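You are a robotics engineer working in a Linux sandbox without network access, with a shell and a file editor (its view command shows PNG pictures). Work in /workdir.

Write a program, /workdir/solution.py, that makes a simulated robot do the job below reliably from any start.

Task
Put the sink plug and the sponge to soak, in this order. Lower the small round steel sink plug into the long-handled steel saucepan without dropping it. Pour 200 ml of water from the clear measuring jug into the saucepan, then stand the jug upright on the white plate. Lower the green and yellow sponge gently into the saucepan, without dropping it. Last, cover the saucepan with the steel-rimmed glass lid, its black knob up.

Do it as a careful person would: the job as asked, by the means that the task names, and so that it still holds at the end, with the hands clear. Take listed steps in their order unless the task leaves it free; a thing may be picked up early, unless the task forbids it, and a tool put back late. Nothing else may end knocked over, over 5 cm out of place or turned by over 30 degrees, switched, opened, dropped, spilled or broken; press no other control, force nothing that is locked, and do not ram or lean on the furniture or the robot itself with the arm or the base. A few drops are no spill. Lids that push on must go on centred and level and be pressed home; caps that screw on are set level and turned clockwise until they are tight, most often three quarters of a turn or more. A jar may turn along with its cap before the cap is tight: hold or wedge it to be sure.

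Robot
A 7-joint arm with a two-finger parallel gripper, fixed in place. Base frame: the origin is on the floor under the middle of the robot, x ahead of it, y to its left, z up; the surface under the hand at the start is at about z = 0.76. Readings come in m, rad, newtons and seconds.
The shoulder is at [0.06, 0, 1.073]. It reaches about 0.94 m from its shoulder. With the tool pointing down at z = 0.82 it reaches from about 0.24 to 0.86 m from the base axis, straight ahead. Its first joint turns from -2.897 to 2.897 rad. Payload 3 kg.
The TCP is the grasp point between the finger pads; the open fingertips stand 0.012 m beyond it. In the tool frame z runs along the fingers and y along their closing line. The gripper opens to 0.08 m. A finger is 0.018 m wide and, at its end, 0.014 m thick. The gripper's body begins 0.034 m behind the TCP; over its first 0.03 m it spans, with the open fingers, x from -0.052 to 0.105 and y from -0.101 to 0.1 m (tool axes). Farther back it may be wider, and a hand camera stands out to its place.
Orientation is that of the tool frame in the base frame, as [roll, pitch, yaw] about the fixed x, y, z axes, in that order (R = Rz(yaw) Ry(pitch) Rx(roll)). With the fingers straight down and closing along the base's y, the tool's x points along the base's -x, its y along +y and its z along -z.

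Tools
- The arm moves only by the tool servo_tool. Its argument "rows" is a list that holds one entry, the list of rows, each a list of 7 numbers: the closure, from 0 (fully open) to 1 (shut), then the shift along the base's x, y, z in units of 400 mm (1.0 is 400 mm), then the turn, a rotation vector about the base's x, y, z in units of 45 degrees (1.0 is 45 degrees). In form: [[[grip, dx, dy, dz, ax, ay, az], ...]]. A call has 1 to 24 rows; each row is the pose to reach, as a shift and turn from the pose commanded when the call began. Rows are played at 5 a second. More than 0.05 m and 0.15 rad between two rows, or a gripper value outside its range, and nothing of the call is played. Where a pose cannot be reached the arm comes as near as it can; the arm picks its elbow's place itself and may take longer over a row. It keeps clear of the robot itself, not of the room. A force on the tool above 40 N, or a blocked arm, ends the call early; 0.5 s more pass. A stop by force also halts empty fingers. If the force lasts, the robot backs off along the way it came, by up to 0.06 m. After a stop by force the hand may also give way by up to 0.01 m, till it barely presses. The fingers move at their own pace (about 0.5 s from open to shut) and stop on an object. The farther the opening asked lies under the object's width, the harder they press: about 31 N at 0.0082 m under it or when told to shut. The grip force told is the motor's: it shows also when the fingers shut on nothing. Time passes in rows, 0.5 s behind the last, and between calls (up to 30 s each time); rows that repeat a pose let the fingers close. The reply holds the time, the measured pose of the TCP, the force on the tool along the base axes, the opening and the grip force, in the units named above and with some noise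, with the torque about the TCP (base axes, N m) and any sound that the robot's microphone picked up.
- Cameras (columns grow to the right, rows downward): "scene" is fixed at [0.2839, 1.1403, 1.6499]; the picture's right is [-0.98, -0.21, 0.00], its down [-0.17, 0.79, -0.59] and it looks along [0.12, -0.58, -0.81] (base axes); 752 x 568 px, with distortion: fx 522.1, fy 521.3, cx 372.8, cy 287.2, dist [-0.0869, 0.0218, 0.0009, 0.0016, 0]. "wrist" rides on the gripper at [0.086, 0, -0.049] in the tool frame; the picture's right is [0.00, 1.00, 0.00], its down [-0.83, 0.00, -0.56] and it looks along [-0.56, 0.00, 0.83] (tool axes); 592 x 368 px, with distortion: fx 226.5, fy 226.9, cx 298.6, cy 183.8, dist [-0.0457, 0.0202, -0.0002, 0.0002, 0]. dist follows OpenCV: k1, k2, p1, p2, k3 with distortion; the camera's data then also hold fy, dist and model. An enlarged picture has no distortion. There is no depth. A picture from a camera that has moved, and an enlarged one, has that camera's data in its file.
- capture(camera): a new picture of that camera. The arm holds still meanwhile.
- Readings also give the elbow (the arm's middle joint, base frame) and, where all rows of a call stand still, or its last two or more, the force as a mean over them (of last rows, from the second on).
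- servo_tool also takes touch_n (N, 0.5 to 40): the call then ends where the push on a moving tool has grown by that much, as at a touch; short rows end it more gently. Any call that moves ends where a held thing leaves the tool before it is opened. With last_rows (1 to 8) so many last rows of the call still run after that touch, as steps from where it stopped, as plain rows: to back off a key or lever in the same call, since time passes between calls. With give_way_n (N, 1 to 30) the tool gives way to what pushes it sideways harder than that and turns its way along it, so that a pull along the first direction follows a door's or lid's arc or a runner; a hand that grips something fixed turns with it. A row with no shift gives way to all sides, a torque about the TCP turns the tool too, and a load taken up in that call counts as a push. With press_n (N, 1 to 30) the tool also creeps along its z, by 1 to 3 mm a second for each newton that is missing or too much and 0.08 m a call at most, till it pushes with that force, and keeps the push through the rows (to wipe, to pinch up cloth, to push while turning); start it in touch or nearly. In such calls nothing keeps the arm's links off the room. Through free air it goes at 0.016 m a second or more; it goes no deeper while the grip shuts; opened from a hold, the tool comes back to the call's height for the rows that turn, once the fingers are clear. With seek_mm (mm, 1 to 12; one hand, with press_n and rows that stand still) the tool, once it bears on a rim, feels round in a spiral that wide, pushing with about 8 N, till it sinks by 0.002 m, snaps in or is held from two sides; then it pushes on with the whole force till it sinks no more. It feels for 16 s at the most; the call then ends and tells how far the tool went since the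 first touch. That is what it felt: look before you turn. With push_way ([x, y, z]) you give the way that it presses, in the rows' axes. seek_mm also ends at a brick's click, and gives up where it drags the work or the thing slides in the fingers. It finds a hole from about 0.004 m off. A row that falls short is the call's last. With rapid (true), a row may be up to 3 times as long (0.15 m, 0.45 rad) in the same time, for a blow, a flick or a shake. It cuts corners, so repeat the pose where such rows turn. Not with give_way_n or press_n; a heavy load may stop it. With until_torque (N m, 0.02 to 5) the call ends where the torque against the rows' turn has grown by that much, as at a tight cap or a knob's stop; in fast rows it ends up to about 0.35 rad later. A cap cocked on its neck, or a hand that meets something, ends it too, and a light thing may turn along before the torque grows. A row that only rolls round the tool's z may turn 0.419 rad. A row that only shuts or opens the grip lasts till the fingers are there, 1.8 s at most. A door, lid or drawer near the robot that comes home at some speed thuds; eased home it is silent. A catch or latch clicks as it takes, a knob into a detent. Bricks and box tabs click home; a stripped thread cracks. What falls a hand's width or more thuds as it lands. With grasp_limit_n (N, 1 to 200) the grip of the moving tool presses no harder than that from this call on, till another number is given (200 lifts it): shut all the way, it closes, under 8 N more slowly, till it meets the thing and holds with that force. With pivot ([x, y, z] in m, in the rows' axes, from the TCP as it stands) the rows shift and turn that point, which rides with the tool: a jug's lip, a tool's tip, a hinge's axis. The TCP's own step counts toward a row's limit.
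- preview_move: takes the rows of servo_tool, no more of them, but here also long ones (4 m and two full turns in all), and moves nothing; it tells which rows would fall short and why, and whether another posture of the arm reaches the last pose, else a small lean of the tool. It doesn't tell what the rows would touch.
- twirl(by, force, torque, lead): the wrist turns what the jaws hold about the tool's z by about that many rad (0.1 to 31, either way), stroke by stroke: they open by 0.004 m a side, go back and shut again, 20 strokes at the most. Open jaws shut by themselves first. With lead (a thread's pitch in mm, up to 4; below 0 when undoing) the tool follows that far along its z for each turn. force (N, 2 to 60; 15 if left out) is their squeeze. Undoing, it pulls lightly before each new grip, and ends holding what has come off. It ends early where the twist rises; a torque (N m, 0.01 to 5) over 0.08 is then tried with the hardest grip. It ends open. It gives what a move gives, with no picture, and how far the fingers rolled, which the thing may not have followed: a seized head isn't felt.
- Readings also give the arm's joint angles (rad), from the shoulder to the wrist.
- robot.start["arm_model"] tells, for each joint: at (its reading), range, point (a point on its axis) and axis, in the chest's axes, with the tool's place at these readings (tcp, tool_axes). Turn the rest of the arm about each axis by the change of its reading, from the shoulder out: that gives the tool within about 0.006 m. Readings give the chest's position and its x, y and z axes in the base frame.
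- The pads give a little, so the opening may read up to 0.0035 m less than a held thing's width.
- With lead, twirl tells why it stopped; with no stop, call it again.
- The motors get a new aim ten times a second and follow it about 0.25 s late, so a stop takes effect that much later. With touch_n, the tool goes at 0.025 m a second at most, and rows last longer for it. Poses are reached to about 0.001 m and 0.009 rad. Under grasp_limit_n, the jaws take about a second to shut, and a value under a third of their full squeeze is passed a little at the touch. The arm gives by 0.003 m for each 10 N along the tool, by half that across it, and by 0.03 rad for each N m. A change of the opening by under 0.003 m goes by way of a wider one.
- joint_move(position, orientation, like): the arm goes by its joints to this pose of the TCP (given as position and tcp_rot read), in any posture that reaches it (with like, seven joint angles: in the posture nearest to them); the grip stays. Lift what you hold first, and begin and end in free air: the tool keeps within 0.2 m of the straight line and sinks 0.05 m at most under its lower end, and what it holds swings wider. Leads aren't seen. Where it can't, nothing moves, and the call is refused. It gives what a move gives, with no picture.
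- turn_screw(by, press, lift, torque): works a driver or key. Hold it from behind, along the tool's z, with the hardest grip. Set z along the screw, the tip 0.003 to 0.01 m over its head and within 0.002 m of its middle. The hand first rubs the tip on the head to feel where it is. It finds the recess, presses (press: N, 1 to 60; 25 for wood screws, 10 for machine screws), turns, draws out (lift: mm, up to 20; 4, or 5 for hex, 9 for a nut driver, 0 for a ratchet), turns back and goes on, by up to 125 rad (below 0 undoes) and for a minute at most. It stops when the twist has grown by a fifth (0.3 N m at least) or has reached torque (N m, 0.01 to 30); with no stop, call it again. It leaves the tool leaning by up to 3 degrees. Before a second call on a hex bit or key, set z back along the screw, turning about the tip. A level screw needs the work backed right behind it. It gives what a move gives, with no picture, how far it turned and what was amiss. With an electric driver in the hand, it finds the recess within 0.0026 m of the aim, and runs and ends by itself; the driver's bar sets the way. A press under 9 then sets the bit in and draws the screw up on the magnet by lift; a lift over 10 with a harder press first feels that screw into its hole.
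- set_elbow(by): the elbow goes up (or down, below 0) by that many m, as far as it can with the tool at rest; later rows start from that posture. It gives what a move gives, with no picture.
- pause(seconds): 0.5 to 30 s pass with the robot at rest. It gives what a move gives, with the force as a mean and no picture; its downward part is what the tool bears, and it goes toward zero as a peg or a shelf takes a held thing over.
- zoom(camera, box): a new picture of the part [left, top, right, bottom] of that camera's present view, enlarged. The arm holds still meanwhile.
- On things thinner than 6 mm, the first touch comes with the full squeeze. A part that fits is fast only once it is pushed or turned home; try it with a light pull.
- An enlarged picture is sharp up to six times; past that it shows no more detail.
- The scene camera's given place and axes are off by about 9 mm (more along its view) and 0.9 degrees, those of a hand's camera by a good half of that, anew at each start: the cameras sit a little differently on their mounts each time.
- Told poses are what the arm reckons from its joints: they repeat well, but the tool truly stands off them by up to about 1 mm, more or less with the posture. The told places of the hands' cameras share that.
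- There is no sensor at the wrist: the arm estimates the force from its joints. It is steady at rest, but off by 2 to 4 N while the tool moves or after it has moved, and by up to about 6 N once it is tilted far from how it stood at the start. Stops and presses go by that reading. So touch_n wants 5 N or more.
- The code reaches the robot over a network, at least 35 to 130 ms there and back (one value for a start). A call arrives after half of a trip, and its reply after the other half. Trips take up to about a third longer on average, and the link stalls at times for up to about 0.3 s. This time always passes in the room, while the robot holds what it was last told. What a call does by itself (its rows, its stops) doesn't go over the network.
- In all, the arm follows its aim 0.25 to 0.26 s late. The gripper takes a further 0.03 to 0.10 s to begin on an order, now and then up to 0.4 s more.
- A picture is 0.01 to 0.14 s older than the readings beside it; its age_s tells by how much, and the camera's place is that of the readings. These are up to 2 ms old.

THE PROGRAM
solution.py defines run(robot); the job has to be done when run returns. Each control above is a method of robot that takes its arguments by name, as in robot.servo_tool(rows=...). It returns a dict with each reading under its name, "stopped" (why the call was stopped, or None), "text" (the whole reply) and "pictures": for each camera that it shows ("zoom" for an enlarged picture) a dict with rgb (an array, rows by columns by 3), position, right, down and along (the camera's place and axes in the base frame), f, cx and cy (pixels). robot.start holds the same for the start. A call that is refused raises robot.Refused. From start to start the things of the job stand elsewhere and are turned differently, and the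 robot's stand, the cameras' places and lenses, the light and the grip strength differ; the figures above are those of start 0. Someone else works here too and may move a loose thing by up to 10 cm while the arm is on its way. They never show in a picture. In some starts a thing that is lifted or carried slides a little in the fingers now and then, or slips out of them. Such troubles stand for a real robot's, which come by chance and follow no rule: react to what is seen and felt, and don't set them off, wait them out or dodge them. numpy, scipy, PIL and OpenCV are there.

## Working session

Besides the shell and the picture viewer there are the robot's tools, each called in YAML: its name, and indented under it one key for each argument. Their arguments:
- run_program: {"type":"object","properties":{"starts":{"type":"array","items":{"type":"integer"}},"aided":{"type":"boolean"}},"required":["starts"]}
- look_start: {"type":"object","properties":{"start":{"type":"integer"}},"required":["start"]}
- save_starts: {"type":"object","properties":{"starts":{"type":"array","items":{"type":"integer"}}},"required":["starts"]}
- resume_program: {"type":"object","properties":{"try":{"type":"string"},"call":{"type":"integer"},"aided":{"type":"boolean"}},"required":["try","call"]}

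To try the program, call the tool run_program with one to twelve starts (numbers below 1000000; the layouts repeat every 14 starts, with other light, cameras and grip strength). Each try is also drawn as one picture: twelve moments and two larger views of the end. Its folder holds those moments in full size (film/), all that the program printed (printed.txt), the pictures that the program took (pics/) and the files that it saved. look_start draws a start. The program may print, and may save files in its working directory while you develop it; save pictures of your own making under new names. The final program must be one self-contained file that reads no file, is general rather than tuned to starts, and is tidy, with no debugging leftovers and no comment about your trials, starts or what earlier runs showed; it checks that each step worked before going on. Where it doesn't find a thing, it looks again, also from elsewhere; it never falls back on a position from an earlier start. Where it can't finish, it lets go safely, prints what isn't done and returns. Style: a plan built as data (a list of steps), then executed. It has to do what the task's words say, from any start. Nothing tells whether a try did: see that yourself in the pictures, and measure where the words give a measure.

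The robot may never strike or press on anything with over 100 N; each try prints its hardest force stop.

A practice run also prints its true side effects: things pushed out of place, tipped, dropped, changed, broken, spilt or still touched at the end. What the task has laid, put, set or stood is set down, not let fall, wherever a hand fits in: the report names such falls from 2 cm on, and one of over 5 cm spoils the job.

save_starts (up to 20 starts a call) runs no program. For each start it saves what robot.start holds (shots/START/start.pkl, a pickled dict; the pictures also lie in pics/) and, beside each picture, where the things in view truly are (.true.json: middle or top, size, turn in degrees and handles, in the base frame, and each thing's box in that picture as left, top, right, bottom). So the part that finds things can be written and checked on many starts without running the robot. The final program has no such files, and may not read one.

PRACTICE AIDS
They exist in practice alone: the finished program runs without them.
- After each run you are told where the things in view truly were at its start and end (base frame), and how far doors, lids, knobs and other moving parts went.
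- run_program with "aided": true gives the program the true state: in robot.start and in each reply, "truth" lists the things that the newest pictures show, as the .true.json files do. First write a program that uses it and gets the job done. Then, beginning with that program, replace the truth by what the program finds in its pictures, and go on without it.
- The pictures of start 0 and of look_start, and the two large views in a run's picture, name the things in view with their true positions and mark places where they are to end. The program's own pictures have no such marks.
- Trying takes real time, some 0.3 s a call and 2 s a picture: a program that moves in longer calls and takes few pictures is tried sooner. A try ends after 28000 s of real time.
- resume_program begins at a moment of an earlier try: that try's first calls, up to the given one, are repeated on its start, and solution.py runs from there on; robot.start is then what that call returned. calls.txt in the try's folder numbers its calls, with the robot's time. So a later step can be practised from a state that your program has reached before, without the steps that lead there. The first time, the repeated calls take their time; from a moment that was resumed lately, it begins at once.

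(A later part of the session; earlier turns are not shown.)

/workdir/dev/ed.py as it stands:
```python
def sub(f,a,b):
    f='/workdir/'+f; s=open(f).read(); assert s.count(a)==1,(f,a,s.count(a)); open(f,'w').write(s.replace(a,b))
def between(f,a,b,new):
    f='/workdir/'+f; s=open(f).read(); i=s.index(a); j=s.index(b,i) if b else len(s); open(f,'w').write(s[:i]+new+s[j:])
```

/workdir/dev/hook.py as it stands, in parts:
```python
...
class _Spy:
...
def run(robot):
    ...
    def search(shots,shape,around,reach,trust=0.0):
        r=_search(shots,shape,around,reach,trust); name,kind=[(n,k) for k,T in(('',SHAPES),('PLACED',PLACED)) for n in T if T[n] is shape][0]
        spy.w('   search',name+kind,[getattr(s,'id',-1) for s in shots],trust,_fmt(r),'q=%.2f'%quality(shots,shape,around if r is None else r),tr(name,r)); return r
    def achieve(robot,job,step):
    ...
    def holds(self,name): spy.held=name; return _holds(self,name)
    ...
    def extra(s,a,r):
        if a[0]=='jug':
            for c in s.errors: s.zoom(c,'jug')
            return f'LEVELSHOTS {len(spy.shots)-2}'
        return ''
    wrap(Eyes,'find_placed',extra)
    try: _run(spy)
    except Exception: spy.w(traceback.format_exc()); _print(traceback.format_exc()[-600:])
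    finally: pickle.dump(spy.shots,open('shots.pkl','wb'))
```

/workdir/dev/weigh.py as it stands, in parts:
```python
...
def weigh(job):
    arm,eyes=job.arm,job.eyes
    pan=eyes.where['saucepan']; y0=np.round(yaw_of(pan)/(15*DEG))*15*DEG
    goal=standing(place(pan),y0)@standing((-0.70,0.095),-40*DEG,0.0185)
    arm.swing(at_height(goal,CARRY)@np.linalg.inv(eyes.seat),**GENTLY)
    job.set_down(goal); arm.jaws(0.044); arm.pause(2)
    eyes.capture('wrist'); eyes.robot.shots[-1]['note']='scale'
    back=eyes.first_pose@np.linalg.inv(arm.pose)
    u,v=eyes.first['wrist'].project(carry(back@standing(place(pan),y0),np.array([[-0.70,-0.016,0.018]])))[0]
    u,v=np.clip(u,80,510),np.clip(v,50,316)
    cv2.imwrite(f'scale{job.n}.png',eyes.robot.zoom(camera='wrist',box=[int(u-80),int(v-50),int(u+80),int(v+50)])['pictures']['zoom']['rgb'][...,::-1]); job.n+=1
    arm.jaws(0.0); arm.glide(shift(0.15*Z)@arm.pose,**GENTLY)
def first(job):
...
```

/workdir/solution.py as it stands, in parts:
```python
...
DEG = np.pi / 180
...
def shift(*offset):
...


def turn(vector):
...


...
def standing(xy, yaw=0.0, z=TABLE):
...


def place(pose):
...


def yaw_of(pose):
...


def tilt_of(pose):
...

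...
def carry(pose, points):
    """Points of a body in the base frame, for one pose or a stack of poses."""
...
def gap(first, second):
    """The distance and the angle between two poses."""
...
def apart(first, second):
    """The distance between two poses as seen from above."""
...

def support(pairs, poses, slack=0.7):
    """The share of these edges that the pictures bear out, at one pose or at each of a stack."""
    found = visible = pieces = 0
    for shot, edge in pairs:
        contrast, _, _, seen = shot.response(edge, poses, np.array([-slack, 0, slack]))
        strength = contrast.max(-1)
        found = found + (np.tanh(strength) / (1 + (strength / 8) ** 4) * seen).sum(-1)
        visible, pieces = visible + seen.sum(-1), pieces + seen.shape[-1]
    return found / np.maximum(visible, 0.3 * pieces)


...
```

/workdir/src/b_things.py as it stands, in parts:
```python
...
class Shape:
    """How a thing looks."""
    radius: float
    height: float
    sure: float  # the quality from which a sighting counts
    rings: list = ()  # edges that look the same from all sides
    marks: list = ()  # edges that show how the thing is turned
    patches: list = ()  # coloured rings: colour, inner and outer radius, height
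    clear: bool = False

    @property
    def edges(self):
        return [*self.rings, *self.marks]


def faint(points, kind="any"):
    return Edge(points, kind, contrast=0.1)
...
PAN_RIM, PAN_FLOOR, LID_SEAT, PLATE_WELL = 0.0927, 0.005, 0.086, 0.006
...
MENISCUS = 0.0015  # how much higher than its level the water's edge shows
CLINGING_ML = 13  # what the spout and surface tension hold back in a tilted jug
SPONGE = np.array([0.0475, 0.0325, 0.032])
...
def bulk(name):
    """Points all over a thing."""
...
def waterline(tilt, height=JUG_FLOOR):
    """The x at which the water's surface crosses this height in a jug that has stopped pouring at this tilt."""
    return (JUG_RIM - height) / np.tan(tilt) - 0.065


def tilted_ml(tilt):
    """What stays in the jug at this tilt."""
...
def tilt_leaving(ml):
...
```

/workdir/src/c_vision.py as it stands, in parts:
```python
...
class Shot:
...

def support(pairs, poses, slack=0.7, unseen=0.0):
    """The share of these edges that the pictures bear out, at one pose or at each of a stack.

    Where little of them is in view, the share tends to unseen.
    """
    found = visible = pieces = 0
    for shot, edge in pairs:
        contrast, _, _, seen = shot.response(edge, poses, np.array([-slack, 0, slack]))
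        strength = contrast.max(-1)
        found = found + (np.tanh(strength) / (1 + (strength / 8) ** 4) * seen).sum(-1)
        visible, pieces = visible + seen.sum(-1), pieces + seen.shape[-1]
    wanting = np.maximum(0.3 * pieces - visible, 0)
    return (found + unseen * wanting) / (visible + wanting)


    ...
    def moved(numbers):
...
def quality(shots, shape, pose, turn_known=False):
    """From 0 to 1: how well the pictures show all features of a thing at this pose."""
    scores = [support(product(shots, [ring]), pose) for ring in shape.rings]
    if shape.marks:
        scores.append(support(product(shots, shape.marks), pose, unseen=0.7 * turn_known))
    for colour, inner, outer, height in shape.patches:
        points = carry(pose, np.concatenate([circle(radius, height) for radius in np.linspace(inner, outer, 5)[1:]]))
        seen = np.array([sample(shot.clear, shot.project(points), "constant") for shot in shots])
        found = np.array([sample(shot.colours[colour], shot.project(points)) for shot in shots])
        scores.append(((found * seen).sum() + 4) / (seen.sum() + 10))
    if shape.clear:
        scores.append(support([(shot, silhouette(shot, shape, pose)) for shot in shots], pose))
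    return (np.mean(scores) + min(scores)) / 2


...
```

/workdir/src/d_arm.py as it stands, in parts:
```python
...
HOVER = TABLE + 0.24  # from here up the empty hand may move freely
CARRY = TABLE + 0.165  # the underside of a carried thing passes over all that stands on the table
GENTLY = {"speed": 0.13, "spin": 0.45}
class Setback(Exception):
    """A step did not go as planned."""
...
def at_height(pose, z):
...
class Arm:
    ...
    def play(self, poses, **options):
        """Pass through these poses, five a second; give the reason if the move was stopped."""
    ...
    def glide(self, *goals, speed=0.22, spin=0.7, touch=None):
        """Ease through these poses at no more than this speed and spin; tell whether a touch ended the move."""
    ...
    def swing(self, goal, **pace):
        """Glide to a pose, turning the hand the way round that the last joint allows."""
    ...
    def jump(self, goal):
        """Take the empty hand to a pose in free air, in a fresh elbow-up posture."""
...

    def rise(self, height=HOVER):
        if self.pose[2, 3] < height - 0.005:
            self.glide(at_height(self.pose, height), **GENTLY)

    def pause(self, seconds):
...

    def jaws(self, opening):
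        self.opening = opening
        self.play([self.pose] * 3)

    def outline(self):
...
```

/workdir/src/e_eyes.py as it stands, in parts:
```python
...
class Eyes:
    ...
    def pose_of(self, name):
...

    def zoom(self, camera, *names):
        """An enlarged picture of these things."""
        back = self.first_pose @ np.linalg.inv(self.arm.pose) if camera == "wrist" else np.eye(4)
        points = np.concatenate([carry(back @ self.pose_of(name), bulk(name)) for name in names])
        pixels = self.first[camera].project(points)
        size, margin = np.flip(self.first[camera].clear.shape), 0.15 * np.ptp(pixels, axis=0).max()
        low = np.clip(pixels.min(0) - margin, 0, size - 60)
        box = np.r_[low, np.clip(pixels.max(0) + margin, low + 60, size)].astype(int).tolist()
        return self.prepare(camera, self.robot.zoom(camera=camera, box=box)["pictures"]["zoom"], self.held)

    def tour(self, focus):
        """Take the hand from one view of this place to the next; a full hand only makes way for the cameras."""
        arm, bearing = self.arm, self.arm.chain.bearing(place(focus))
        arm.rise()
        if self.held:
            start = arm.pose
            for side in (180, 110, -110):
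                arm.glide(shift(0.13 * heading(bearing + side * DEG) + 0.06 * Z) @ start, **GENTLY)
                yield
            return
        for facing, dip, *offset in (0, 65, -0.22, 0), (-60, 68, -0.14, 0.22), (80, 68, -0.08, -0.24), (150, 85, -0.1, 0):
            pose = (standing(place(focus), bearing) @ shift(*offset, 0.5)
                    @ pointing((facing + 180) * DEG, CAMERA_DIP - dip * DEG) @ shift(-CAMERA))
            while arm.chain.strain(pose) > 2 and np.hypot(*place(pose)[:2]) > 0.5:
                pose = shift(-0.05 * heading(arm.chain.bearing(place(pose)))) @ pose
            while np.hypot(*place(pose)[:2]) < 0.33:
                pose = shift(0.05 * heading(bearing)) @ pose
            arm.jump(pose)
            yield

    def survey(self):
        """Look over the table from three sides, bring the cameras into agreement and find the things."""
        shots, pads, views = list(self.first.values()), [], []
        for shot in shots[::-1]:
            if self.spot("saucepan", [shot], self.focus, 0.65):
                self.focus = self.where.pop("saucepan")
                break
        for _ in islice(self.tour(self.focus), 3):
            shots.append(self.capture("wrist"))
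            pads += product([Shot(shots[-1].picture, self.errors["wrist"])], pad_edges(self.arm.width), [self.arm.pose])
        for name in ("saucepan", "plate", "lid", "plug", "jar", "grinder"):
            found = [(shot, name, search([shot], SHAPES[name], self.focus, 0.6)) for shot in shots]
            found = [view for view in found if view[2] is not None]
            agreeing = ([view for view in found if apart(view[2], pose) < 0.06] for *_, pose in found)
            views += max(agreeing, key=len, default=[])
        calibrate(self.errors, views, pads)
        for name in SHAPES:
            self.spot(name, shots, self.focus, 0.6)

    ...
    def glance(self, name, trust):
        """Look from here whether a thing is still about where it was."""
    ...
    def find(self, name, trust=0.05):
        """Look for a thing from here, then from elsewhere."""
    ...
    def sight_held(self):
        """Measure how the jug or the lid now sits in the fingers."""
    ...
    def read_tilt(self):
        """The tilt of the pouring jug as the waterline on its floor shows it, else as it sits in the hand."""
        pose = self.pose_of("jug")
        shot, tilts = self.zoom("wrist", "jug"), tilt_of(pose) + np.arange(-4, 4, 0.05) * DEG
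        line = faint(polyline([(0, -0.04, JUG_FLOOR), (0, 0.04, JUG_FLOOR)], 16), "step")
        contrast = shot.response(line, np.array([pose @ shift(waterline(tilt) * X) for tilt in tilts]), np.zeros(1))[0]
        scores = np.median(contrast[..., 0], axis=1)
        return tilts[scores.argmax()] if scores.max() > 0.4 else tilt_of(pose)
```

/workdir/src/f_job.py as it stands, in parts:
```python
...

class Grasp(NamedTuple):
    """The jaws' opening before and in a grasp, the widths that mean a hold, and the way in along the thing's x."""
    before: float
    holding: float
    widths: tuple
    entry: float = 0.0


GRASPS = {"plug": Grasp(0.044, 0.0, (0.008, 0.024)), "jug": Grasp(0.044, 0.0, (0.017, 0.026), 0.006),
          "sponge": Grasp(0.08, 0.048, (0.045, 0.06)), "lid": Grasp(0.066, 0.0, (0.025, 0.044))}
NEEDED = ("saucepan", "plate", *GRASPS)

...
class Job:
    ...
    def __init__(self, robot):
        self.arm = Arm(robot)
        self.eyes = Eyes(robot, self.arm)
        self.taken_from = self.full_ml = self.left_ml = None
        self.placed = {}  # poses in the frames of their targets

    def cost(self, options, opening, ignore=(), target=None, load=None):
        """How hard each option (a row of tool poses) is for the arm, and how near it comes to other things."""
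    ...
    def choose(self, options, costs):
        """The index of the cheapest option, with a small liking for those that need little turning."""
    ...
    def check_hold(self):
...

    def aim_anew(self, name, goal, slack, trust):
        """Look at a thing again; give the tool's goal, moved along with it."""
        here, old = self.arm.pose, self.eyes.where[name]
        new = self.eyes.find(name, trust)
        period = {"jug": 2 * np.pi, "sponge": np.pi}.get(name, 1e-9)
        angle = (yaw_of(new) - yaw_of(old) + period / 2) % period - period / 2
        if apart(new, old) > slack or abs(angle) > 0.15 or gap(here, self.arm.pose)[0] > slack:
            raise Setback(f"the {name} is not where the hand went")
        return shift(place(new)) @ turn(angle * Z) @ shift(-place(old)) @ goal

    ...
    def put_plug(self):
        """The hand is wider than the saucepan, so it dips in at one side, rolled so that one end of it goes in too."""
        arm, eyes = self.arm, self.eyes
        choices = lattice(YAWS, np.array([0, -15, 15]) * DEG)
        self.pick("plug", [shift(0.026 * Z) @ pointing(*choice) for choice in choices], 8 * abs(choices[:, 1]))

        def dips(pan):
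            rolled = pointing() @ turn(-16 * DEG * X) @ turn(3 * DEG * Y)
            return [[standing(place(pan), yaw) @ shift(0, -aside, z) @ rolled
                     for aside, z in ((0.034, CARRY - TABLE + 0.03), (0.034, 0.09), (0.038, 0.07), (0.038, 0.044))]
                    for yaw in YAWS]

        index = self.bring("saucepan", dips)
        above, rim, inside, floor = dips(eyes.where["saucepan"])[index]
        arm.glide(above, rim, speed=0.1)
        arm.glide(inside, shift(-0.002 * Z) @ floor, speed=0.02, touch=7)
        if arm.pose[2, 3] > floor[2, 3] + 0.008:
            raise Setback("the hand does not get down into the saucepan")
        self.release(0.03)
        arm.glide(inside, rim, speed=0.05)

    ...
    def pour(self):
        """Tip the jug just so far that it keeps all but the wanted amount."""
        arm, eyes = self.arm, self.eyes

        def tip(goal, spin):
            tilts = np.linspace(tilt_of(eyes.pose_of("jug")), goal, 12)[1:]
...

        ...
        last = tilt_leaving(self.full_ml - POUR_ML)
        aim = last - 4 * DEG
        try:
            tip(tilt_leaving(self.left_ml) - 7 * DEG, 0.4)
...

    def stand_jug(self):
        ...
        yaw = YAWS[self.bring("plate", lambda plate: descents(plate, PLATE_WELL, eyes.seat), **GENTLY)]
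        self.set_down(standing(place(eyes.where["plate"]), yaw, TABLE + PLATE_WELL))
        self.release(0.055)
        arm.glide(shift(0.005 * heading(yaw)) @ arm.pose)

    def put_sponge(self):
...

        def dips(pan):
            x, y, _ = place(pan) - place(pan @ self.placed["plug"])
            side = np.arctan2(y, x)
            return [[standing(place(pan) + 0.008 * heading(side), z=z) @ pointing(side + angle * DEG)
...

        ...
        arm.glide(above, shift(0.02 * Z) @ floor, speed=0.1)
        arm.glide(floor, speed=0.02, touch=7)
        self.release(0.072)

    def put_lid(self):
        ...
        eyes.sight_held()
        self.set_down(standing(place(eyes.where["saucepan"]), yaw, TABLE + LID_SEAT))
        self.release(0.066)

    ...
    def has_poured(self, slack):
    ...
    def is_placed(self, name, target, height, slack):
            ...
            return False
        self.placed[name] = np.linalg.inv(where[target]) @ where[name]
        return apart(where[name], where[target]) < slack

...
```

```bash
cd /workdir/dev && python - <<'EOF'
from ed import *
sub('src/c_vision.py','''def support(pairs, poses, slack=0.7, unseen=0.0):
    """The share of these edges that the pictures bear out, at one pose or at each of a stack.

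    Where little of them is in view, the share tends to unseen.
    """''','''def support(pairs, poses, slack=0.7):
    """The share of these edges that the pictures bear out, at one pose or at each of a stack."""''')
sub('src/c_vision.py','''    wanting = np.maximum(0.3 * pieces - visible, 0)
    return (found + unseen * wanting) / (visible + wanting)''','''    return found / np.maximum(visible, 0.3 * pieces)''')
sub('src/c_vision.py','''    if shape.marks:
        scores.append(support(product(shots, shape.marks), pose, unseen=0.7 * turn_known))
''','''    if shape.marks and not (turn_known and shape.rings):
        scores.append(support(product(shots, shape.marks), pose))
''')
# water model
sub('src/b_things.py','np.tan(tilt) - 0.065','np.tan(tilt) - 0.063')
sub('src/b_things.py','CLINGING_ML = 13','CLINGING_ML = 9')
sub('src/e_eyes.py','np.arange(-4, 4, 0.05) * DEG','np.arange(-1.8, 1.8, 0.05) * DEG')
sub('src/e_eyes.py','scores.max() > 0.4 else','scores.max() > 0.55 else')
# arm
sub('src/d_arm.py','''    def jaws(self, opening):
        self.opening = opening
        self.play([self.pose] * 3)
''','''    def open(self, opening):
        self.opening = opening
        self.play([self.pose] * 3)

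    def shut(self, squeeze):
        self.opening = 0.0
        self.play([self.pose] * 12, grasp_limit_n=squeeze)
''')
sub('src/d_arm.py','''    def rise(self, height=HOVER):''','''    def rise(self, height):''')
sub('src/e_eyes.py','''    def zoom(self, camera''','''    @property
    def free_height(self):
        """The tool's height from which it and what it holds pass over all that stands on the table."""
        return CARRY + self.arm.pose[2, 3] - self.pose_of(self.held)[2, 3] if self.held else HOVER

    def zoom(self, camera''')
sub('src/e_eyes.py','''        arm.rise()
''','''        arm.rise(max(self.free_height, HOVER))
''')
between('src/f_job.py','class Grasp(','NEEDED =','''class Grasp(NamedTuple):
    opening: float
    squeeze: float  # newtons at most
    widths: tuple  # between which the jaws hold the thing
    entry: float = 0.0  # how far the fingers come in along the thing's x


GRASPS = {"plug": Grasp(0.044, 200, (0.008, 0.024)), "jug": Grasp(0.044, 200, (0.017, 0.026), 0.006),
          "sponge": Grasp(0.08, 6, (0.025, 0.062)), "lid": Grasp(0.066, 200, (0.025, 0.044))}
''')
sub('src/f_job.py','''self.placed = {}  # poses in the frames of their targets''','''self.offsets = {}  # of the placed things from the middles of their targets''')
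between('src/f_job.py','    def aim_anew(','    def survey(self)','''    def confirm(self, name, trust):
        """Look whether a thing is still at its place, if need be from elsewhere; give the little that it is off."""
        arm, here, old = self.arm, self.arm.pose, self.eyes.where[name]
        new = self.eyes.find(name, trust)
        period = {"jug": 2 * np.pi, "sponge": np.pi}.get(name, 1e-9)
        angle = (yaw_of(new) - yaw_of(old) + period / 2) % period - period / 2
        if apart(new, old) > 0.007 or abs(angle) > 0.15:
            raise Setback(f"the {name} is not where the hand went")
        if gap(here, arm.pose)[0] > 0.005:
            arm.swing(at_height(here, self.eyes.free_height), **GENTLY)
            arm.glide(here, **GENTLY)
        return shift(place(new)) @ turn(angle * Z) @ shift(-place(old))

    def watch(self, name):
        """Glance at a thing just under the hand, which may hide it, in case it is being moved."""
        old = self.eyes.where[name]
        if self.eyes.glance(name, 0.15) and apart(self.eyes.where[name], old) > 0.01:
            raise Setback(f"the {name} is no longer under the hand")
        self.eyes.where[name] = old

    def hover(self, name, grips, dislikes):
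        """Take the hand over a thing for the best of these grips (tool poses in its frame); give the tool's goal."""
        pose = self.eyes.where[name]
        options = [[pose @ grip, at_height(pose @ grip, HOVER)] for grip in grips]
        goal, above = options[self.choose(options, self.cost(options, GRASPS[name].opening, [name]) + dislikes)]
        self.arm.jump(above)
        return self.confirm(name, 0.05) @ goal

    def pick(self, name, grips, dislikes):
        """Take a thing by the best of these grips, and lift it."""
        arm, eyes, grasp = self.arm, self.eyes, GRASPS[name]
        if eyes.held == name:
            return
        goal, pose = self.hover(name, grips, dislikes), eyes.where[name]
        arm.opening, back = grasp.opening, shift(grasp.entry * pose[:3, 0])
        arm.glide(at_height(back @ goal, HOVER - 0.03), shift(0.04 * Z) @ back @ goal)
        self.confirm(name, 0.15)
        if arm.glide(back @ goal, goal, touch=12):
            arm.glide(back @ arm.pose)
            raise Setback(f"the fingers met something on their way to the {name}")
        arm.shut(grasp.squeeze)
        if not self.holds(name):
            arm.open(grasp.opening)
            arm.glide(back @ arm.pose)
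            raise Setback(f"the fingers missed the {name}")
        del eyes.where[name]
        eyes.held, eyes.seat, self.taken_from = name, np.linalg.inv(arm.pose) @ pose, pose
        free = shift(0.012 * Z - 1.5 * place(back)) @ goal
        arm.glide(free, at_height(free, eyes.free_height), **GENTLY)
        self.check_hold()

    def bring(self, target, ways, ignore=(), **pace):
        """Carry what is held to the start of the best of ways(the target's pose); give that way's index."""
        arm, eyes = self.arm, self.eyes
        options, load = ways(eyes.where[target]), carry(eyes.seat, bulk(eyes.held))
        index = self.choose(options, self.cost(options, arm.width + 0.02, ignore, target, load))
        arm.swing(options[index][0], **pace)
        self.check_hold()
        self.confirm(target, 0.05)
        return index

    def set_down(self, goal, target=None):
        """Lower what is held till it is felt to stand at this pose."""
        arm, goal = self.arm, goal @ np.linalg.inv(self.eyes.seat)
        arm.glide(shift(0.025 * Z) @ goal, speed=0.1, spin=0.4)
        if target:
            self.watch(target)
        for _ in range(3):
            arm.glide(shift(-0.012 * Z) @ goal, speed=0.012, touch=6)
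            if arm.pose[2, 3] < goal[2, 3] + 0.004:
                break

    def release(self, opening):
        eyes, pose = self.eyes, self.arm.pose @ self.eyes.seat
        eyes.where[eyes.held], eyes.held = standing(place(pose), yaw_of(pose)), None
        self.arm.open(opening)

    def get_clear(self):
        """Note if a thing has left the fingers, and raise the hand over all that stands on the table."""
        arm, eyes = self.arm, self.eyes
        if eyes.held:
            arm.pause(2)
            if not self.holds(eyes.held):
                self.release(0.03)
        arm.rise(eyes.free_height)

    def let_go(self):
        """Put what is held back where it was taken from."""
        if self.eyes.held:
            self.arm.swing(at_height(self.taken_from, CARRY) @ np.linalg.inv(self.eyes.seat), **GENTLY)
            self.set_down(self.taken_from)
            self.release(min(GRASPS[self.eyes.held].opening + 0.01, 0.08))
        self.arm.rise(HOVER + 0.1)

''')
sub('src/f_job.py','''        arm.glide(above, rim, speed=0.1)
''','''        arm.glide(above, rim, speed=0.1)
        self.watch("saucepan")
''')
between('src/f_job.py','        aim = last - 4 * DEG\n','        finally:','''        try:
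            shown = tilt_leaving(self.left_ml) - 7 * DEG
            tip(shown, 0.4)
            eyes.sight_held()
            self.watch("saucepan")
            for _ in range(5):
                tip(tilt_of(eyes.pose_of("jug")) + 0.8 * (last - shown), 0.12)
                arm.pause(3)
                eyes.sight_held()
                shown = eyes.read_tilt()
                self.left_ml = min(self.left_ml, tilted_ml(shown))
                if self.has_poured(5):
                    break
''')
sub('src/f_job.py','TABLE + PLATE_WELL))\n','TABLE + PLATE_WELL), "plate")\n')
sub('src/f_job.py','TABLE + LID_SEAT))\n','TABLE + LID_SEAT), "saucepan")\n')
sub('src/f_job.py','''            x, y, _ = place(pan) - place(pan @ self.placed["plug"])
''','''            x, y, _ = -self.offsets["plug"]
''')
sub('src/f_job.py','''        arm.glide(floor, speed=0.02, touch=7)
''','''        self.watch("saucepan")
        arm.glide(floor, speed=0.02, touch=7)
''')
sub('src/f_job.py','self.placed[name] = np.linalg.inv(where[target]) @ where[name]','self.offsets[name] = place(where[name]) - place(where[target])')
sub('dev/hook.py',"quality(shots,shape,around if r is None else r)","quality(shots,shape,around if r is None else r,trust>0)")
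EOF
cd .. && cat src/*.py dev/hook.py > solution.py; python -c "import solution"; grep -n "jaws(\|\.before\|\.holding\|placed\[" src/*.py; sed -i 's/arm.jaws(0.044)/arm.open(0.044)/; s/arm.jaws(0.0)/arm.shut(200)/' dev/weigh.py
```

```text
(no output)
```

run_program:
  starts: [20,29,27,32,33,34,35,36,37,38,39,40]
  aided: true

```text
start 20: the program ran to its end; ended at 213 s after 131 calls; force stops 0; side effects: none; picture: runs/019_start20/film.png
truly, at the start (base frame, m): plug middle [0.232, 0.488, 0.773], turned -80.0 degrees; saucepan middle [0.483, 0.6, 0.809], turned 0.0 degrees; measuring jug middle [0.225, 0.62, 0.832], turned 0.0 degrees; side plate middle [0.284, 0.824, 0.77], turned -106.0 degrees; sponge middle [0.051, 0.476, 0.776]; saucepan lid middle [0.678, 0.395, 0.789], turned -93.0 degrees; storage jar lid middle [0.055, 0.615, 0.894], turned 12.0 degrees; storage jar middle [0.055, 0.615, 0.829], turned 12.0 degrees
truly, at the end (base frame, m): plug middle [0.38, 0.562, 0.778], turned 2.0 degrees; saucepan middle [0.483, 0.6, 0.809], turned 0.0 degrees; measuring jug middle [0.286, 0.809, 0.839], turned -80.0 degrees; side plate middle [0.284, 0.824, 0.77], turned -106.0 degrees; sponge middle [0.407, 0.605, 0.785]; saucepan lid middle [0.401, 0.601, 0.875], turned -67.0 degrees; storage jar lid middle [0.055, 0.615, 0.894], turned 12.0 degrees; big grinder jar middle [0.577, 0.85, 0.833], turned 0.0 degrees; storage jar middle [0.055, 0.615, 0.829], turned 12.0 degrees
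truly, parts that move: kitchen scale tare button slides from 0 (shut) to 2 (open) mm: -0 at the start, -0 to -0 on the way, -0 at the end; dial turns from 0 (shut) to 355 (open) degrees: 0 at the start, 0 to 0 on the way, 0 at the end; mixer speed dial turns from 0 (shut) to 120 (open) degrees: 0 at the start, 0 to 0 on the way, 0 at the end; mixer pulse button slides from 0 (shut) to 4 (open) mm: -0 at the start, -0 to -0 on the way, -0 at the end
The jug holds about 297 ml.
Poured about 203 ml.
All steps are done.

start 29: the program ran to its end; ended at 206 s after 138 calls; force stops 0; side effects: none; picture: runs/019_start29/film.png
truly, at the start (base frame, m): plug middle [0.259, 0.393, 0.773], turned -33.0 degrees; saucepan middle [0.433, 0.65, 0.809], turned 0.0 degrees; measuring jug middle [0.175, 0.67, 0.832], turned 0.0 degrees; side plate middle [0.298, 0.875, 0.77], turned -76.0 degrees; sponge middle [0.108, 0.481, 0.776]; saucepan lid middle [0.555, 0.419, 0.789], turned 88.0 degrees
truly, at the end (base frame, m): plug middle [0.33, 0.61, 0.778], turned -11.0 degrees; saucepan middle [0.433, 0.65, 0.809], turned 0.0 degrees; measuring jug middle [0.3, 0.862, 0.839], turned -80.0 degrees; side plate middle [0.298, 0.875, 0.77], turned -76.0 degrees; sponge middle [0.354, 0.661, 0.785]; saucepan lid middle [0.35, 0.651, 0.875], turned 118.0 degrees; storage jar lid middle [0.005, 0.665, 0.894], turned 12.0 degrees; big grinder jar middle [0.527, 0.9, 0.833], turned 0.0 degrees; storage jar middle [0.005, 0.665, 0.829], turned 12.0 degrees
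truly, parts that move: dial turns from 0 (shut) to 355 (open) degrees: 0 at the start, 0 to 0 on the way, 0 at the end
Setback in 'lower the plug into the saucepan': the plug is not where the hand went.
The jug holds about 295 ml.
Poured about 197 ml.
All steps are done.

start 27: the program ran to its end; ended at 194 s after 126 calls; force stops 0; side effects: none; picture: runs/019_start27/film.png
truly, at the start (base frame, m): plug middle [0.457, 0.34, 0.773], turned -138.0 degrees; saucepan middle [0.533, 0.6, 0.809], turned 0.0 degrees; measuring jug middle [0.275, 0.62, 0.832], turned 0.0 degrees; side plate middle [0.317, 0.823, 0.77], turned -106.0 degrees; sponge middle [0.256, 0.427, 0.776]; saucepan lid middle [0.692, 0.386, 0.789], turned 15.0 degrees; storage jar lid middle [0.105, 0.615, 0.894], turned 12.0 degrees; storage jar middle [0.105, 0.615, 0.829], turned 12.0 degrees
truly, at the end (base frame, m): plug middle [0.429, 0.56, 0.778], turned -130.0 degrees; saucepan middle [0.533, 0.6, 0.809], turned 0.0 degrees; measuring jug middle [0.317, 0.808, 0.839], turned -90.0 degrees; side plate middle [0.317, 0.823, 0.77], turned -106.0 degrees; sponge middle [0.457, 0.61, 0.785]; saucepan lid middle [0.45, 0.601, 0.875], turned 45.0 degrees; storage jar lid middle [0.105, 0.615, 0.894], turned 12.0 degrees; big grinder jar middle [0.627, 0.85, 0.833], turned 0.0 degrees; storage jar middle [0.105, 0.615, 0.829], turned 12.0 degrees
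truly, parts that move: dial turns from 0 (shut) to 355 (open) degrees: 0 at the start, 0 to 0 on the way, 0 at the end; mixer speed dial turns from 0 (shut) to 120 (open) degrees: 0 at the start, 0 to 0 on the way, 0 at the end
The jug holds about 304 ml.
Poured about 203 ml.
All steps are done.

start 32: the program ran to its end; ended at 205 s after 131 calls; force stops 0; side effects: none; picture: runs/019_start32/film.png
truly, at the start (base frame, m): plug middle [0.465, 0.402, 0.773], turned 24.0 degrees; saucepan middle [0.483, 0.55, 0.809], turned 0.0 degrees; measuring jug middle [0.197, 0.556, 0.832], turned -96.0 degrees; side plate middle [0.297, 0.773, 0.77], turned -88.0 degrees; sponge middle [0.27, 0.391, 0.776]; saucepan lid middle [0.641, 0.318, 0.789], turned -179.0 degrees; storage jar lid middle [0.055, 0.565, 0.894], turned 12.0 degrees; storage jar middle [0.055, 0.565, 0.829], turned 12.0 degrees
truly, at the end (base frame, m): plug middle [0.372, 0.516, 0.778], turned 54.0 degrees; saucepan middle [0.483, 0.55, 0.809], turned 0.0 degrees; measuring jug middle [0.303, 0.759, 0.839], turned -69.0 degrees; side plate middle [0.297, 0.773, 0.77], turned -88.0 degrees; sponge middle [0.406, 0.56, 0.785]; saucepan lid middle [0.399, 0.55, 0.875], turned -149.0 degrees; storage jar lid middle [0.055, 0.565, 0.894], turned 12.0 degrees; big grinder jar middle [0.577, 0.8, 0.833], turned 0.0 degrees; storage jar middle [0.055, 0.565, 0.829], turned 12.0 degrees
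truly, parts that move: dial turns from 0 (shut) to 355 (open) degrees: 0 at the start, 0 to 0 on the way, 0 at the end; mixer speed dial turns from 0 (shut) to 120 (open) degrees: 0 at the start, 0 to 0 on the way, 0 at the end
The jug holds about 295 ml.
Poured about 206 ml.
All steps are done.

start 33: the program ran to its end; ended at 173 s after 108 calls; force stops 0; side effects: none; picture: runs/019_start33/film.png
truly, at the start (base frame, m): plug middle [0.562, -0.057, 0.773], turned -39.0 degrees; saucepan middle [0.766, 0.083, 0.809], turned -45.0 degrees; measuring jug middle [0.597, 0.28, 0.832], turned -45.0 degrees; side plate middle [0.771, 0.417, 0.77], turned -45.0 degrees; sponge middle [0.339, 0.221, 0.776]; saucepan lid middle [0.808, -0.262, 0.789], turned 48.0 degrees; storage jar lid middle [0.474, 0.396, 0.894], turned -33.0 degrees; storage jar middle [0.474, 0.396, 0.829], turned -33.0 degrees
truly, at the end (base frame, m): plug middle [0.562, -0.057, 0.773], turned -39.0 degrees; saucepan middle [0.766, 0.083, 0.809], turned -45.0 degrees; measuring jug middle [0.597, 0.28, 0.832], turned -45.0 degrees; side plate middle [0.771, 0.417, 0.77], turned -45.0 degrees; sponge middle [0.339, 0.221, 0.776]; saucepan lid middle [0.808, -0.262, 0.789], turned 48.0 degrees; storage jar lid middle [0.474, 0.396, 0.894], turned -33.0 degrees; kitchen scale tare button middle [0.24, 0.586, 0.779], slid to -0.0 (shut 0.0, open 0.002); teaspoon middle [0.357, 0.527, 0.767], turned 42.0 degrees; storage jar middle [0.474, 0.396, 0.829], turned -33.0 degrees; spoon middle [0.41, 0.488, 0.769], turned 49.0 degrees; kitchen scale middle [0.262, 0.686, 0.769], turned -45.0 degrees
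truly, parts that move: kitchen scale tare button slides from 0 (shut) to 2 (open) mm: -0 at the start, -0 to -0 on the way, -0 at the end
Setback in 'find the things': the plug is not to be seen.
Setback in 'find the things': the plug is not to be seen.
Setback in 'find the things': the plug is not to be seen.
Setback in 'find the things': the plug is not to be seen.
Setback in 'find the things': the plug is not to be seen.
Setback in 'find the things': the plug is not to be seen.
Setback in 'find the things': the plug is not to be seen.
Setback in 'find the things': the lid is not to be seen.
Not done: find the things; lower the plug into the saucepan; read the jug's level; pour 200 ml into the saucepan; stand the jug on the plate; lower the sponge into the saucepan; cover the saucepan with the lid

start 34: the program ran to its end; ended at 201 s after 131 calls; force stops 0; side effects: none; picture: runs/019_start34/film.png
truly, at the start (base frame, m): plug middle [0.232, 0.488, 0.773], turned -80.0 degrees; saucepan middle [0.483, 0.6, 0.809], turned 0.0 degrees; measuring jug middle [0.225, 0.62, 0.832], turned 0.0 degrees; side plate middle [0.284, 0.824, 0.77], turned -106.0 degrees; sponge middle [0.051, 0.476, 0.776]; saucepan lid middle [0.678, 0.395, 0.789], turned -93.0 degrees
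truly, at the end (base frame, m): plug middle [0.379, 0.561, 0.778], turned -36.0 degrees; saucepan middle [0.483, 0.6, 0.809], turned 0.0 degrees; measuring jug middle [0.288, 0.815, 0.839], turned -80.0 degrees; side plate middle [0.284, 0.824, 0.77], turned -106.0 degrees; sponge middle [0.407, 0.61, 0.785]; saucepan lid middle [0.399, 0.6, 0.875], turned -63.0 degrees; storage jar lid middle [0.055, 0.615, 0.894], turned 12.0 degrees; big grinder jar middle [0.577, 0.85, 0.833], turned 0.0 degrees; storage jar middle [0.055, 0.615, 0.829], turned 12.0 degrees
truly, parts that move: kitchen scale tare button slides from 0 (shut) to 2 (open) mm: -0 at the start, -0 to -0 on the way, -0 at the end; dial turns from 0 (shut) to 355 (open) degrees: 0 at the start, 0 to 0 on the way, 0 at the end; mixer speed dial turns from 0 (shut) to 120 (open) degrees: 0 at the start, 0 to 0 on the way, 0 at the end; mixer pulse button slides from 0 (shut) to 4 (open) mm: -0 at the start, -0 to -0 on the way, -0 at the end
Setback in 'lower the plug into the saucepan': the plug is not where the hand went.
Setback in 'lower the plug into the saucepan': the plug is not where the hand went.
The jug holds about 300 ml.
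Poured about 200 ml.
All steps are done.

start 35: the program ran to its end; ended at 198 s after 127 calls; force stops 0; side effects: none; picture: runs/019_start35/film.png
truly, at the start (base frame, m): plug middle [0.384, 0.385, 0.773], turned 173.0 degrees; saucepan middle [0.483, 0.55, 0.809], turned 0.0 degrees; measuring jug middle [0.225, 0.57, 0.832], turned 0.0 degrees; side plate middle [0.222, 0.777, 0.77], turned 178.0 degrees; sponge middle [0.252, 0.37, 0.776]; saucepan lid middle [0.599, 0.348, 0.789], turned -96.0 degrees; storage jar lid middle [0.055, 0.565, 0.894], turned 12.0 degrees; storage jar middle [0.055, 0.565, 0.829], turned 12.0 degrees; spoon middle [-0.055, 0.585, 0.769], turned 94.0 degrees; teaspoon middle [-0.12, 0.575, 0.767], turned 87.0 degrees; cashew bowl middle [-0.09, 0.725, 0.78], turned 0.0 degrees; almond bowl middle [0.03, 0.765, 0.783], turned 0.0 degrees; kitchen scale tare button middle [-0.245, 0.534, 0.779], slid to -0.0 (shut 0.0, open 0.002)
truly, at the end (base frame, m): plug middle [0.378, 0.51, 0.778], turned -116.0 degrees; saucepan middle [0.483, 0.55, 0.809], turned 0.0 degrees; measuring jug middle [0.234, 0.768, 0.839], turned -40.0 degrees; side plate middle [0.222, 0.777, 0.77], turned 177.0 degrees; sponge middle [0.406, 0.56, 0.785]; saucepan lid middle [0.4, 0.55, 0.875], turned -66.0 degrees; storage jar lid middle [0.055, 0.565, 0.894], turned 12.0 degrees; big grinder jar middle [0.577, 0.8, 0.833], turned 0.0 degrees; storage jar middle [0.055, 0.565, 0.829], turned 12.0 degrees
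truly, parts that move: kitchen scale tare button slides from 0 (shut) to 2 (open) mm: -0 at the start, -0 to -0 on the way, -0 at the end; dial turns from 0 (shut) to 355 (open) degrees: 0 at the start, 0 to 0 on the way, 0 at the end; mixer speed dial turns from 0 (shut) to 120 (open) degrees: 0 at the start, 0 to 0 on the way, 0 at the end
The jug holds about 295 ml.
Poured about 201 ml.
All steps are done.

start 36: the program ran to its end; ended at 212 s after 127 calls; force stops 0; side effects: none; picture: runs/019_start36/film.png
truly, at the start (base frame, m): plug middle [0.348, -0.471, 0.773], turned 23.0 degrees; saucepan middle [0.6, -0.433, 0.809], turned -90.0 degrees; measuring jug middle [0.62, -0.175, 0.832], turned -90.0 degrees; side plate middle [0.811, -0.235, 0.77], turned 92.0 degrees; sponge middle [0.314, -0.225, 0.776]; saucepan lid middle [0.352, -0.754, 0.789], turned 4.0 degrees; storage jar lid middle [0.615, -0.005, 0.894], turned -78.0 degrees; storage jar middle [0.615, -0.005, 0.829], turned -78.0 degrees; spoon middle [0.635, 0.105, 0.769], turned 4.0 degrees; teaspoon middle [0.625, 0.17, 0.767], turned -3.0 degrees
truly, at the end (base frame, m): plug middle [0.56, -0.328, 0.778], turned 43.0 degrees; saucepan middle [0.6, -0.433, 0.809], turned -90.0 degrees; measuring jug middle [0.801, -0.247, 0.839], turned -129.0 degrees; side plate middle [0.811, -0.235, 0.77], turned 92.0 degrees; sponge middle [0.613, -0.356, 0.785]; saucepan lid middle [0.6, -0.351, 0.875], turned 44.0 degrees; storage jar lid middle [0.615, -0.005, 0.894], turned -78.0 degrees; big grinder jar middle [0.85, -0.527, 0.833], turned -90.0 degrees; storage jar middle [0.615, -0.005, 0.829], turned -78.0 degrees
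truly, parts that move: dial turns from 0 (shut) to 355 (open) degrees: 0 at the start, 0 to 0 on the way, 0 at the end; mixer speed dial turns from 0 (shut) to 120 (open) degrees: 0 at the start, 0 to 0 on the way, 0 at the end; mixer pulse button slides from 0 (shut) to 4 (open) mm: -0 at the start, -0 to -0 on the way, -0 at the end
The jug holds about 310 ml.
Poured about 197 ml.
All steps are done.

start 37: the program ran to its end; ended at 206 s after 127 calls; force stops 0; side effects: none; picture: runs/019_start37/film.png
truly, at the start (base frame, m): plug middle [0.546, -0.065, 0.773], turned -149.0 degrees; saucepan middle [0.801, 0.048, 0.809], turned -45.0 degrees; measuring jug middle [0.632, 0.244, 0.832], turned -45.0 degrees; side plate middle [0.783, 0.359, 0.77], turned -41.0 degrees; sponge middle [0.433, 0.071, 0.776]; saucepan lid middle [0.815, -0.276, 0.789], turned -41.0 degrees
truly, at the end (base frame, m): plug middle [0.7, 0.089, 0.778], turned -128.0 degrees; saucepan middle [0.801, 0.048, 0.809], turned -45.0 degrees; measuring jug middle [0.781, 0.344, 0.839], turned -100.0 degrees; side plate middle [0.783, 0.359, 0.77], turned -41.0 degrees; sponge middle [0.757, 0.113, 0.785]; saucepan lid middle [0.743, 0.107, 0.875], turned -11.0 degrees; storage jar lid middle [0.509, 0.361, 0.894], turned -33.0 degrees; big grinder jar middle [1.044, 0.158, 0.833], turned -45.0 degrees; storage jar middle [0.509, 0.361, 0.829], turned -33.0 degrees
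truly, parts that move: dial turns from 0 (shut) to 355 (open) degrees: 0 at the start, 0 to 0 on the way, 0 at the end; mixer speed dial turns from 0 (shut) to 120 (open) degrees: 0 at the start, 0 to 0 on the way, 0 at the end; mixer pulse button slides from 0 (shut) to 4 (open) mm: -0 at the start, -0 to -0 on the way, -0 at the end
The jug holds about 297 ml.
Poured about 197 ml.
All steps are done.

start 38: the program ran to its end; ended at 179 s after 111 calls; force stops 0; side effects: none; picture: runs/019_start38/film.png
truly, at the start (base frame, m): plug middle [0.523, -0.018, 0.773], turned -67.0 degrees; saucepan middle [0.731, 0.118, 0.809], turned -45.0 degrees; measuring jug middle [0.51, 0.289, 0.832], turned -125.0 degrees; side plate middle [0.702, 0.471, 0.77], turned -137.0 degrees; sponge middle [0.293, 0.229, 0.776]; saucepan lid middle [0.845, -0.259, 0.789], turned 135.0 degrees; storage jar lid middle [0.438, 0.432, 0.894], turned -33.0 degrees; storage jar middle [0.438, 0.432, 0.829], turned -33.0 degrees
truly, at the end (base frame, m): plug middle [0.523, -0.018, 0.773], turned -67.0 degrees; saucepan middle [0.731, 0.118, 0.809], turned -45.0 degrees; measuring jug middle [0.51, 0.289, 0.832], turned -125.0 degrees; side plate middle [0.702, 0.471, 0.77], turned -137.0 degrees; sponge middle [0.293, 0.229, 0.776]; saucepan lid middle [0.845, -0.259, 0.789], turned 135.0 degrees; storage jar lid middle [0.438, 0.432, 0.894], turned -33.0 degrees; kitchen scale tare button middle [0.204, 0.622, 0.779], slid to -0.0 (shut 0.0, open 0.002); teaspoon middle [0.322, 0.562, 0.767], turned 42.0 degrees; storage jar middle [0.438, 0.432, 0.829], turned -33.0 degrees; kitchen scale middle [0.226, 0.721, 0.769], turned -45.0 degrees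; spoon middle [0.375, 0.523, 0.769], turned 49.0 degrees
truly, parts that move: kitchen scale tare button slides from 0 (shut) to 2 (open) mm: -0 at the start, -0 to -0 on the way, -0 at the end
Setback in 'find the things': the plug is not to be seen.
Setback in 'find the things': the plug is not to be seen.
Setback in 'find the things': the plug is not to be seen.
Setback in 'find the things': the plug is not to be seen.
Setback in 'find the things': the plug is not to be seen.
Setback in 'find the things': the plug is not to be seen.
Setback in 'find the things': the plug is not to be seen.
Setback in 'find the things': the plug is not to be seen.
Not done: find the things; lower the plug into the saucepan; read the jug's level; pour 200 ml into the saucepan; stand the jug on the plate; lower the sponge into the saucepan; cover the saucepan with the lid

start 39: the program ran to its end; ended at 201 s after 126 calls; force stops 0; side effects: none; picture: runs/019_start39/film.png
truly, at the start (base frame, m): plug middle [0.412, 0.291, 0.773], turned -8.0 degrees; saucepan middle [0.483, 0.55, 0.809], turned 0.0 degrees; measuring jug middle [0.225, 0.57, 0.832], turned 0.0 degrees; side plate middle [0.25, 0.79, 0.77], turned 0.0 degrees; sponge middle [0.076, 0.395, 0.776]; saucepan lid middle [0.821, 0.361, 0.789], turned -80.0 degrees; storage jar lid middle [0.055, 0.565, 0.894], turned 12.0 degrees; storage jar middle [0.055, 0.565, 0.829], turned 12.0 degrees; teaspoon middle [-0.12, 0.575, 0.767], turned 87.0 degrees; spoon middle [-0.055, 0.585, 0.769], turned 94.0 degrees; kitchen scale tare button middle [-0.245, 0.534, 0.779], slid to -0.0 (shut 0.0, open 0.002); cashew bowl middle [-0.09, 0.725, 0.78], turned 0.0 degrees; kitchen scale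 middle [-0.3, 0.62, 0.769], turned 0.0 degrees
truly, at the end (base frame, m): plug middle [0.379, 0.513, 0.778], turned 3.0 degrees; saucepan middle [0.483, 0.55, 0.809], turned 0.0 degrees; measuring jug middle [0.261, 0.778, 0.839], turned -51.0 degrees; side plate middle [0.25, 0.79, 0.77], turned 0.0 degrees; sponge middle [0.408, 0.559, 0.785]; saucepan lid middle [0.401, 0.55, 0.875], turned -50.0 degrees; storage jar lid middle [0.055, 0.565, 0.894], turned 12.0 degrees; big grinder jar middle [0.577, 0.8, 0.833], turned 0.0 degrees; storage jar middle [0.055, 0.565, 0.829], turned 12.0 degrees
truly, parts that move: kitchen scale tare button slides from 0 (shut) to 2 (open) mm: -0 at the start, -0 to -0 on the way, -0 at the end; dial turns from 0 (shut) to 355 (open) degrees: 0 at the start, 0 to 0 on the way, 0 at the end; mixer speed dial turns from 0 (shut) to 120 (open) degrees: 0 at the start, 0 to 0 on the way, 0 at the end; mixer pulse button slides from 0 (shut) to 4 (open) mm: -0 at the start, -0 to -0 on the way, -0 at the end
The jug holds about 302 ml.
Poured about 197 ml.
All steps are done.

start 40: the program ran to its end; ended at 206 s after 126 calls; force stops 0; side effects: none; picture: runs/019_start40/film.png
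truly, at the start (base frame, m): plug middle [0.307, 0.496, 0.773], turned 111.0 degrees; saucepan middle [0.433, 0.65, 0.809], turned 0.0 degrees; measuring jug middle [0.175, 0.67, 0.832], turned 0.0 degrees; side plate middle [0.2, 0.89, 0.77], turned 0.0 degrees; sponge middle [-0.009, 0.403, 0.776]; saucepan lid middle [0.752, 0.411, 0.789], turned 90.0 degrees
truly, at the end (base frame, m): plug middle [0.328, 0.61, 0.778], turned -171.0 degrees; saucepan middle [0.433, 0.65, 0.809], turned 0.0 degrees; measuring jug middle [0.2, 0.875, 0.839], turned -91.0 degrees; side plate middle [0.2, 0.89, 0.77], turned 0.0 degrees; sponge middle [0.354, 0.662, 0.785]; saucepan lid middle [0.35, 0.651, 0.875], turned 124.0 degrees; storage jar lid middle [0.005, 0.665, 0.894], turned 12.0 degrees; big grinder jar middle [0.527, 0.9, 0.833], turned 0.0 degrees; storage jar middle [0.005, 0.665, 0.829], turned 12.0 degrees
truly, parts that move: kitchen scale tare button slides from 0 (shut) to 2 (open) mm: -0 at the start, -0 to -0 on the way, -0 at the end; dial turns from 0 (shut) to 355 (open) degrees: 0 at the start, 0 to 0 on the way, 0 at the end; mixer speed dial turns from 0 (shut) to 120 (open) degrees: 0 at the start, 0 to 0 on the way, 0 at the end; mixer pulse button slides from 0 (shut) to 4 (open) mm: -0 at the start, -0 to -0 on the way, -0 at the end
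The jug holds about 297 ml.
Poured about 198 ml.
All steps are done.
```

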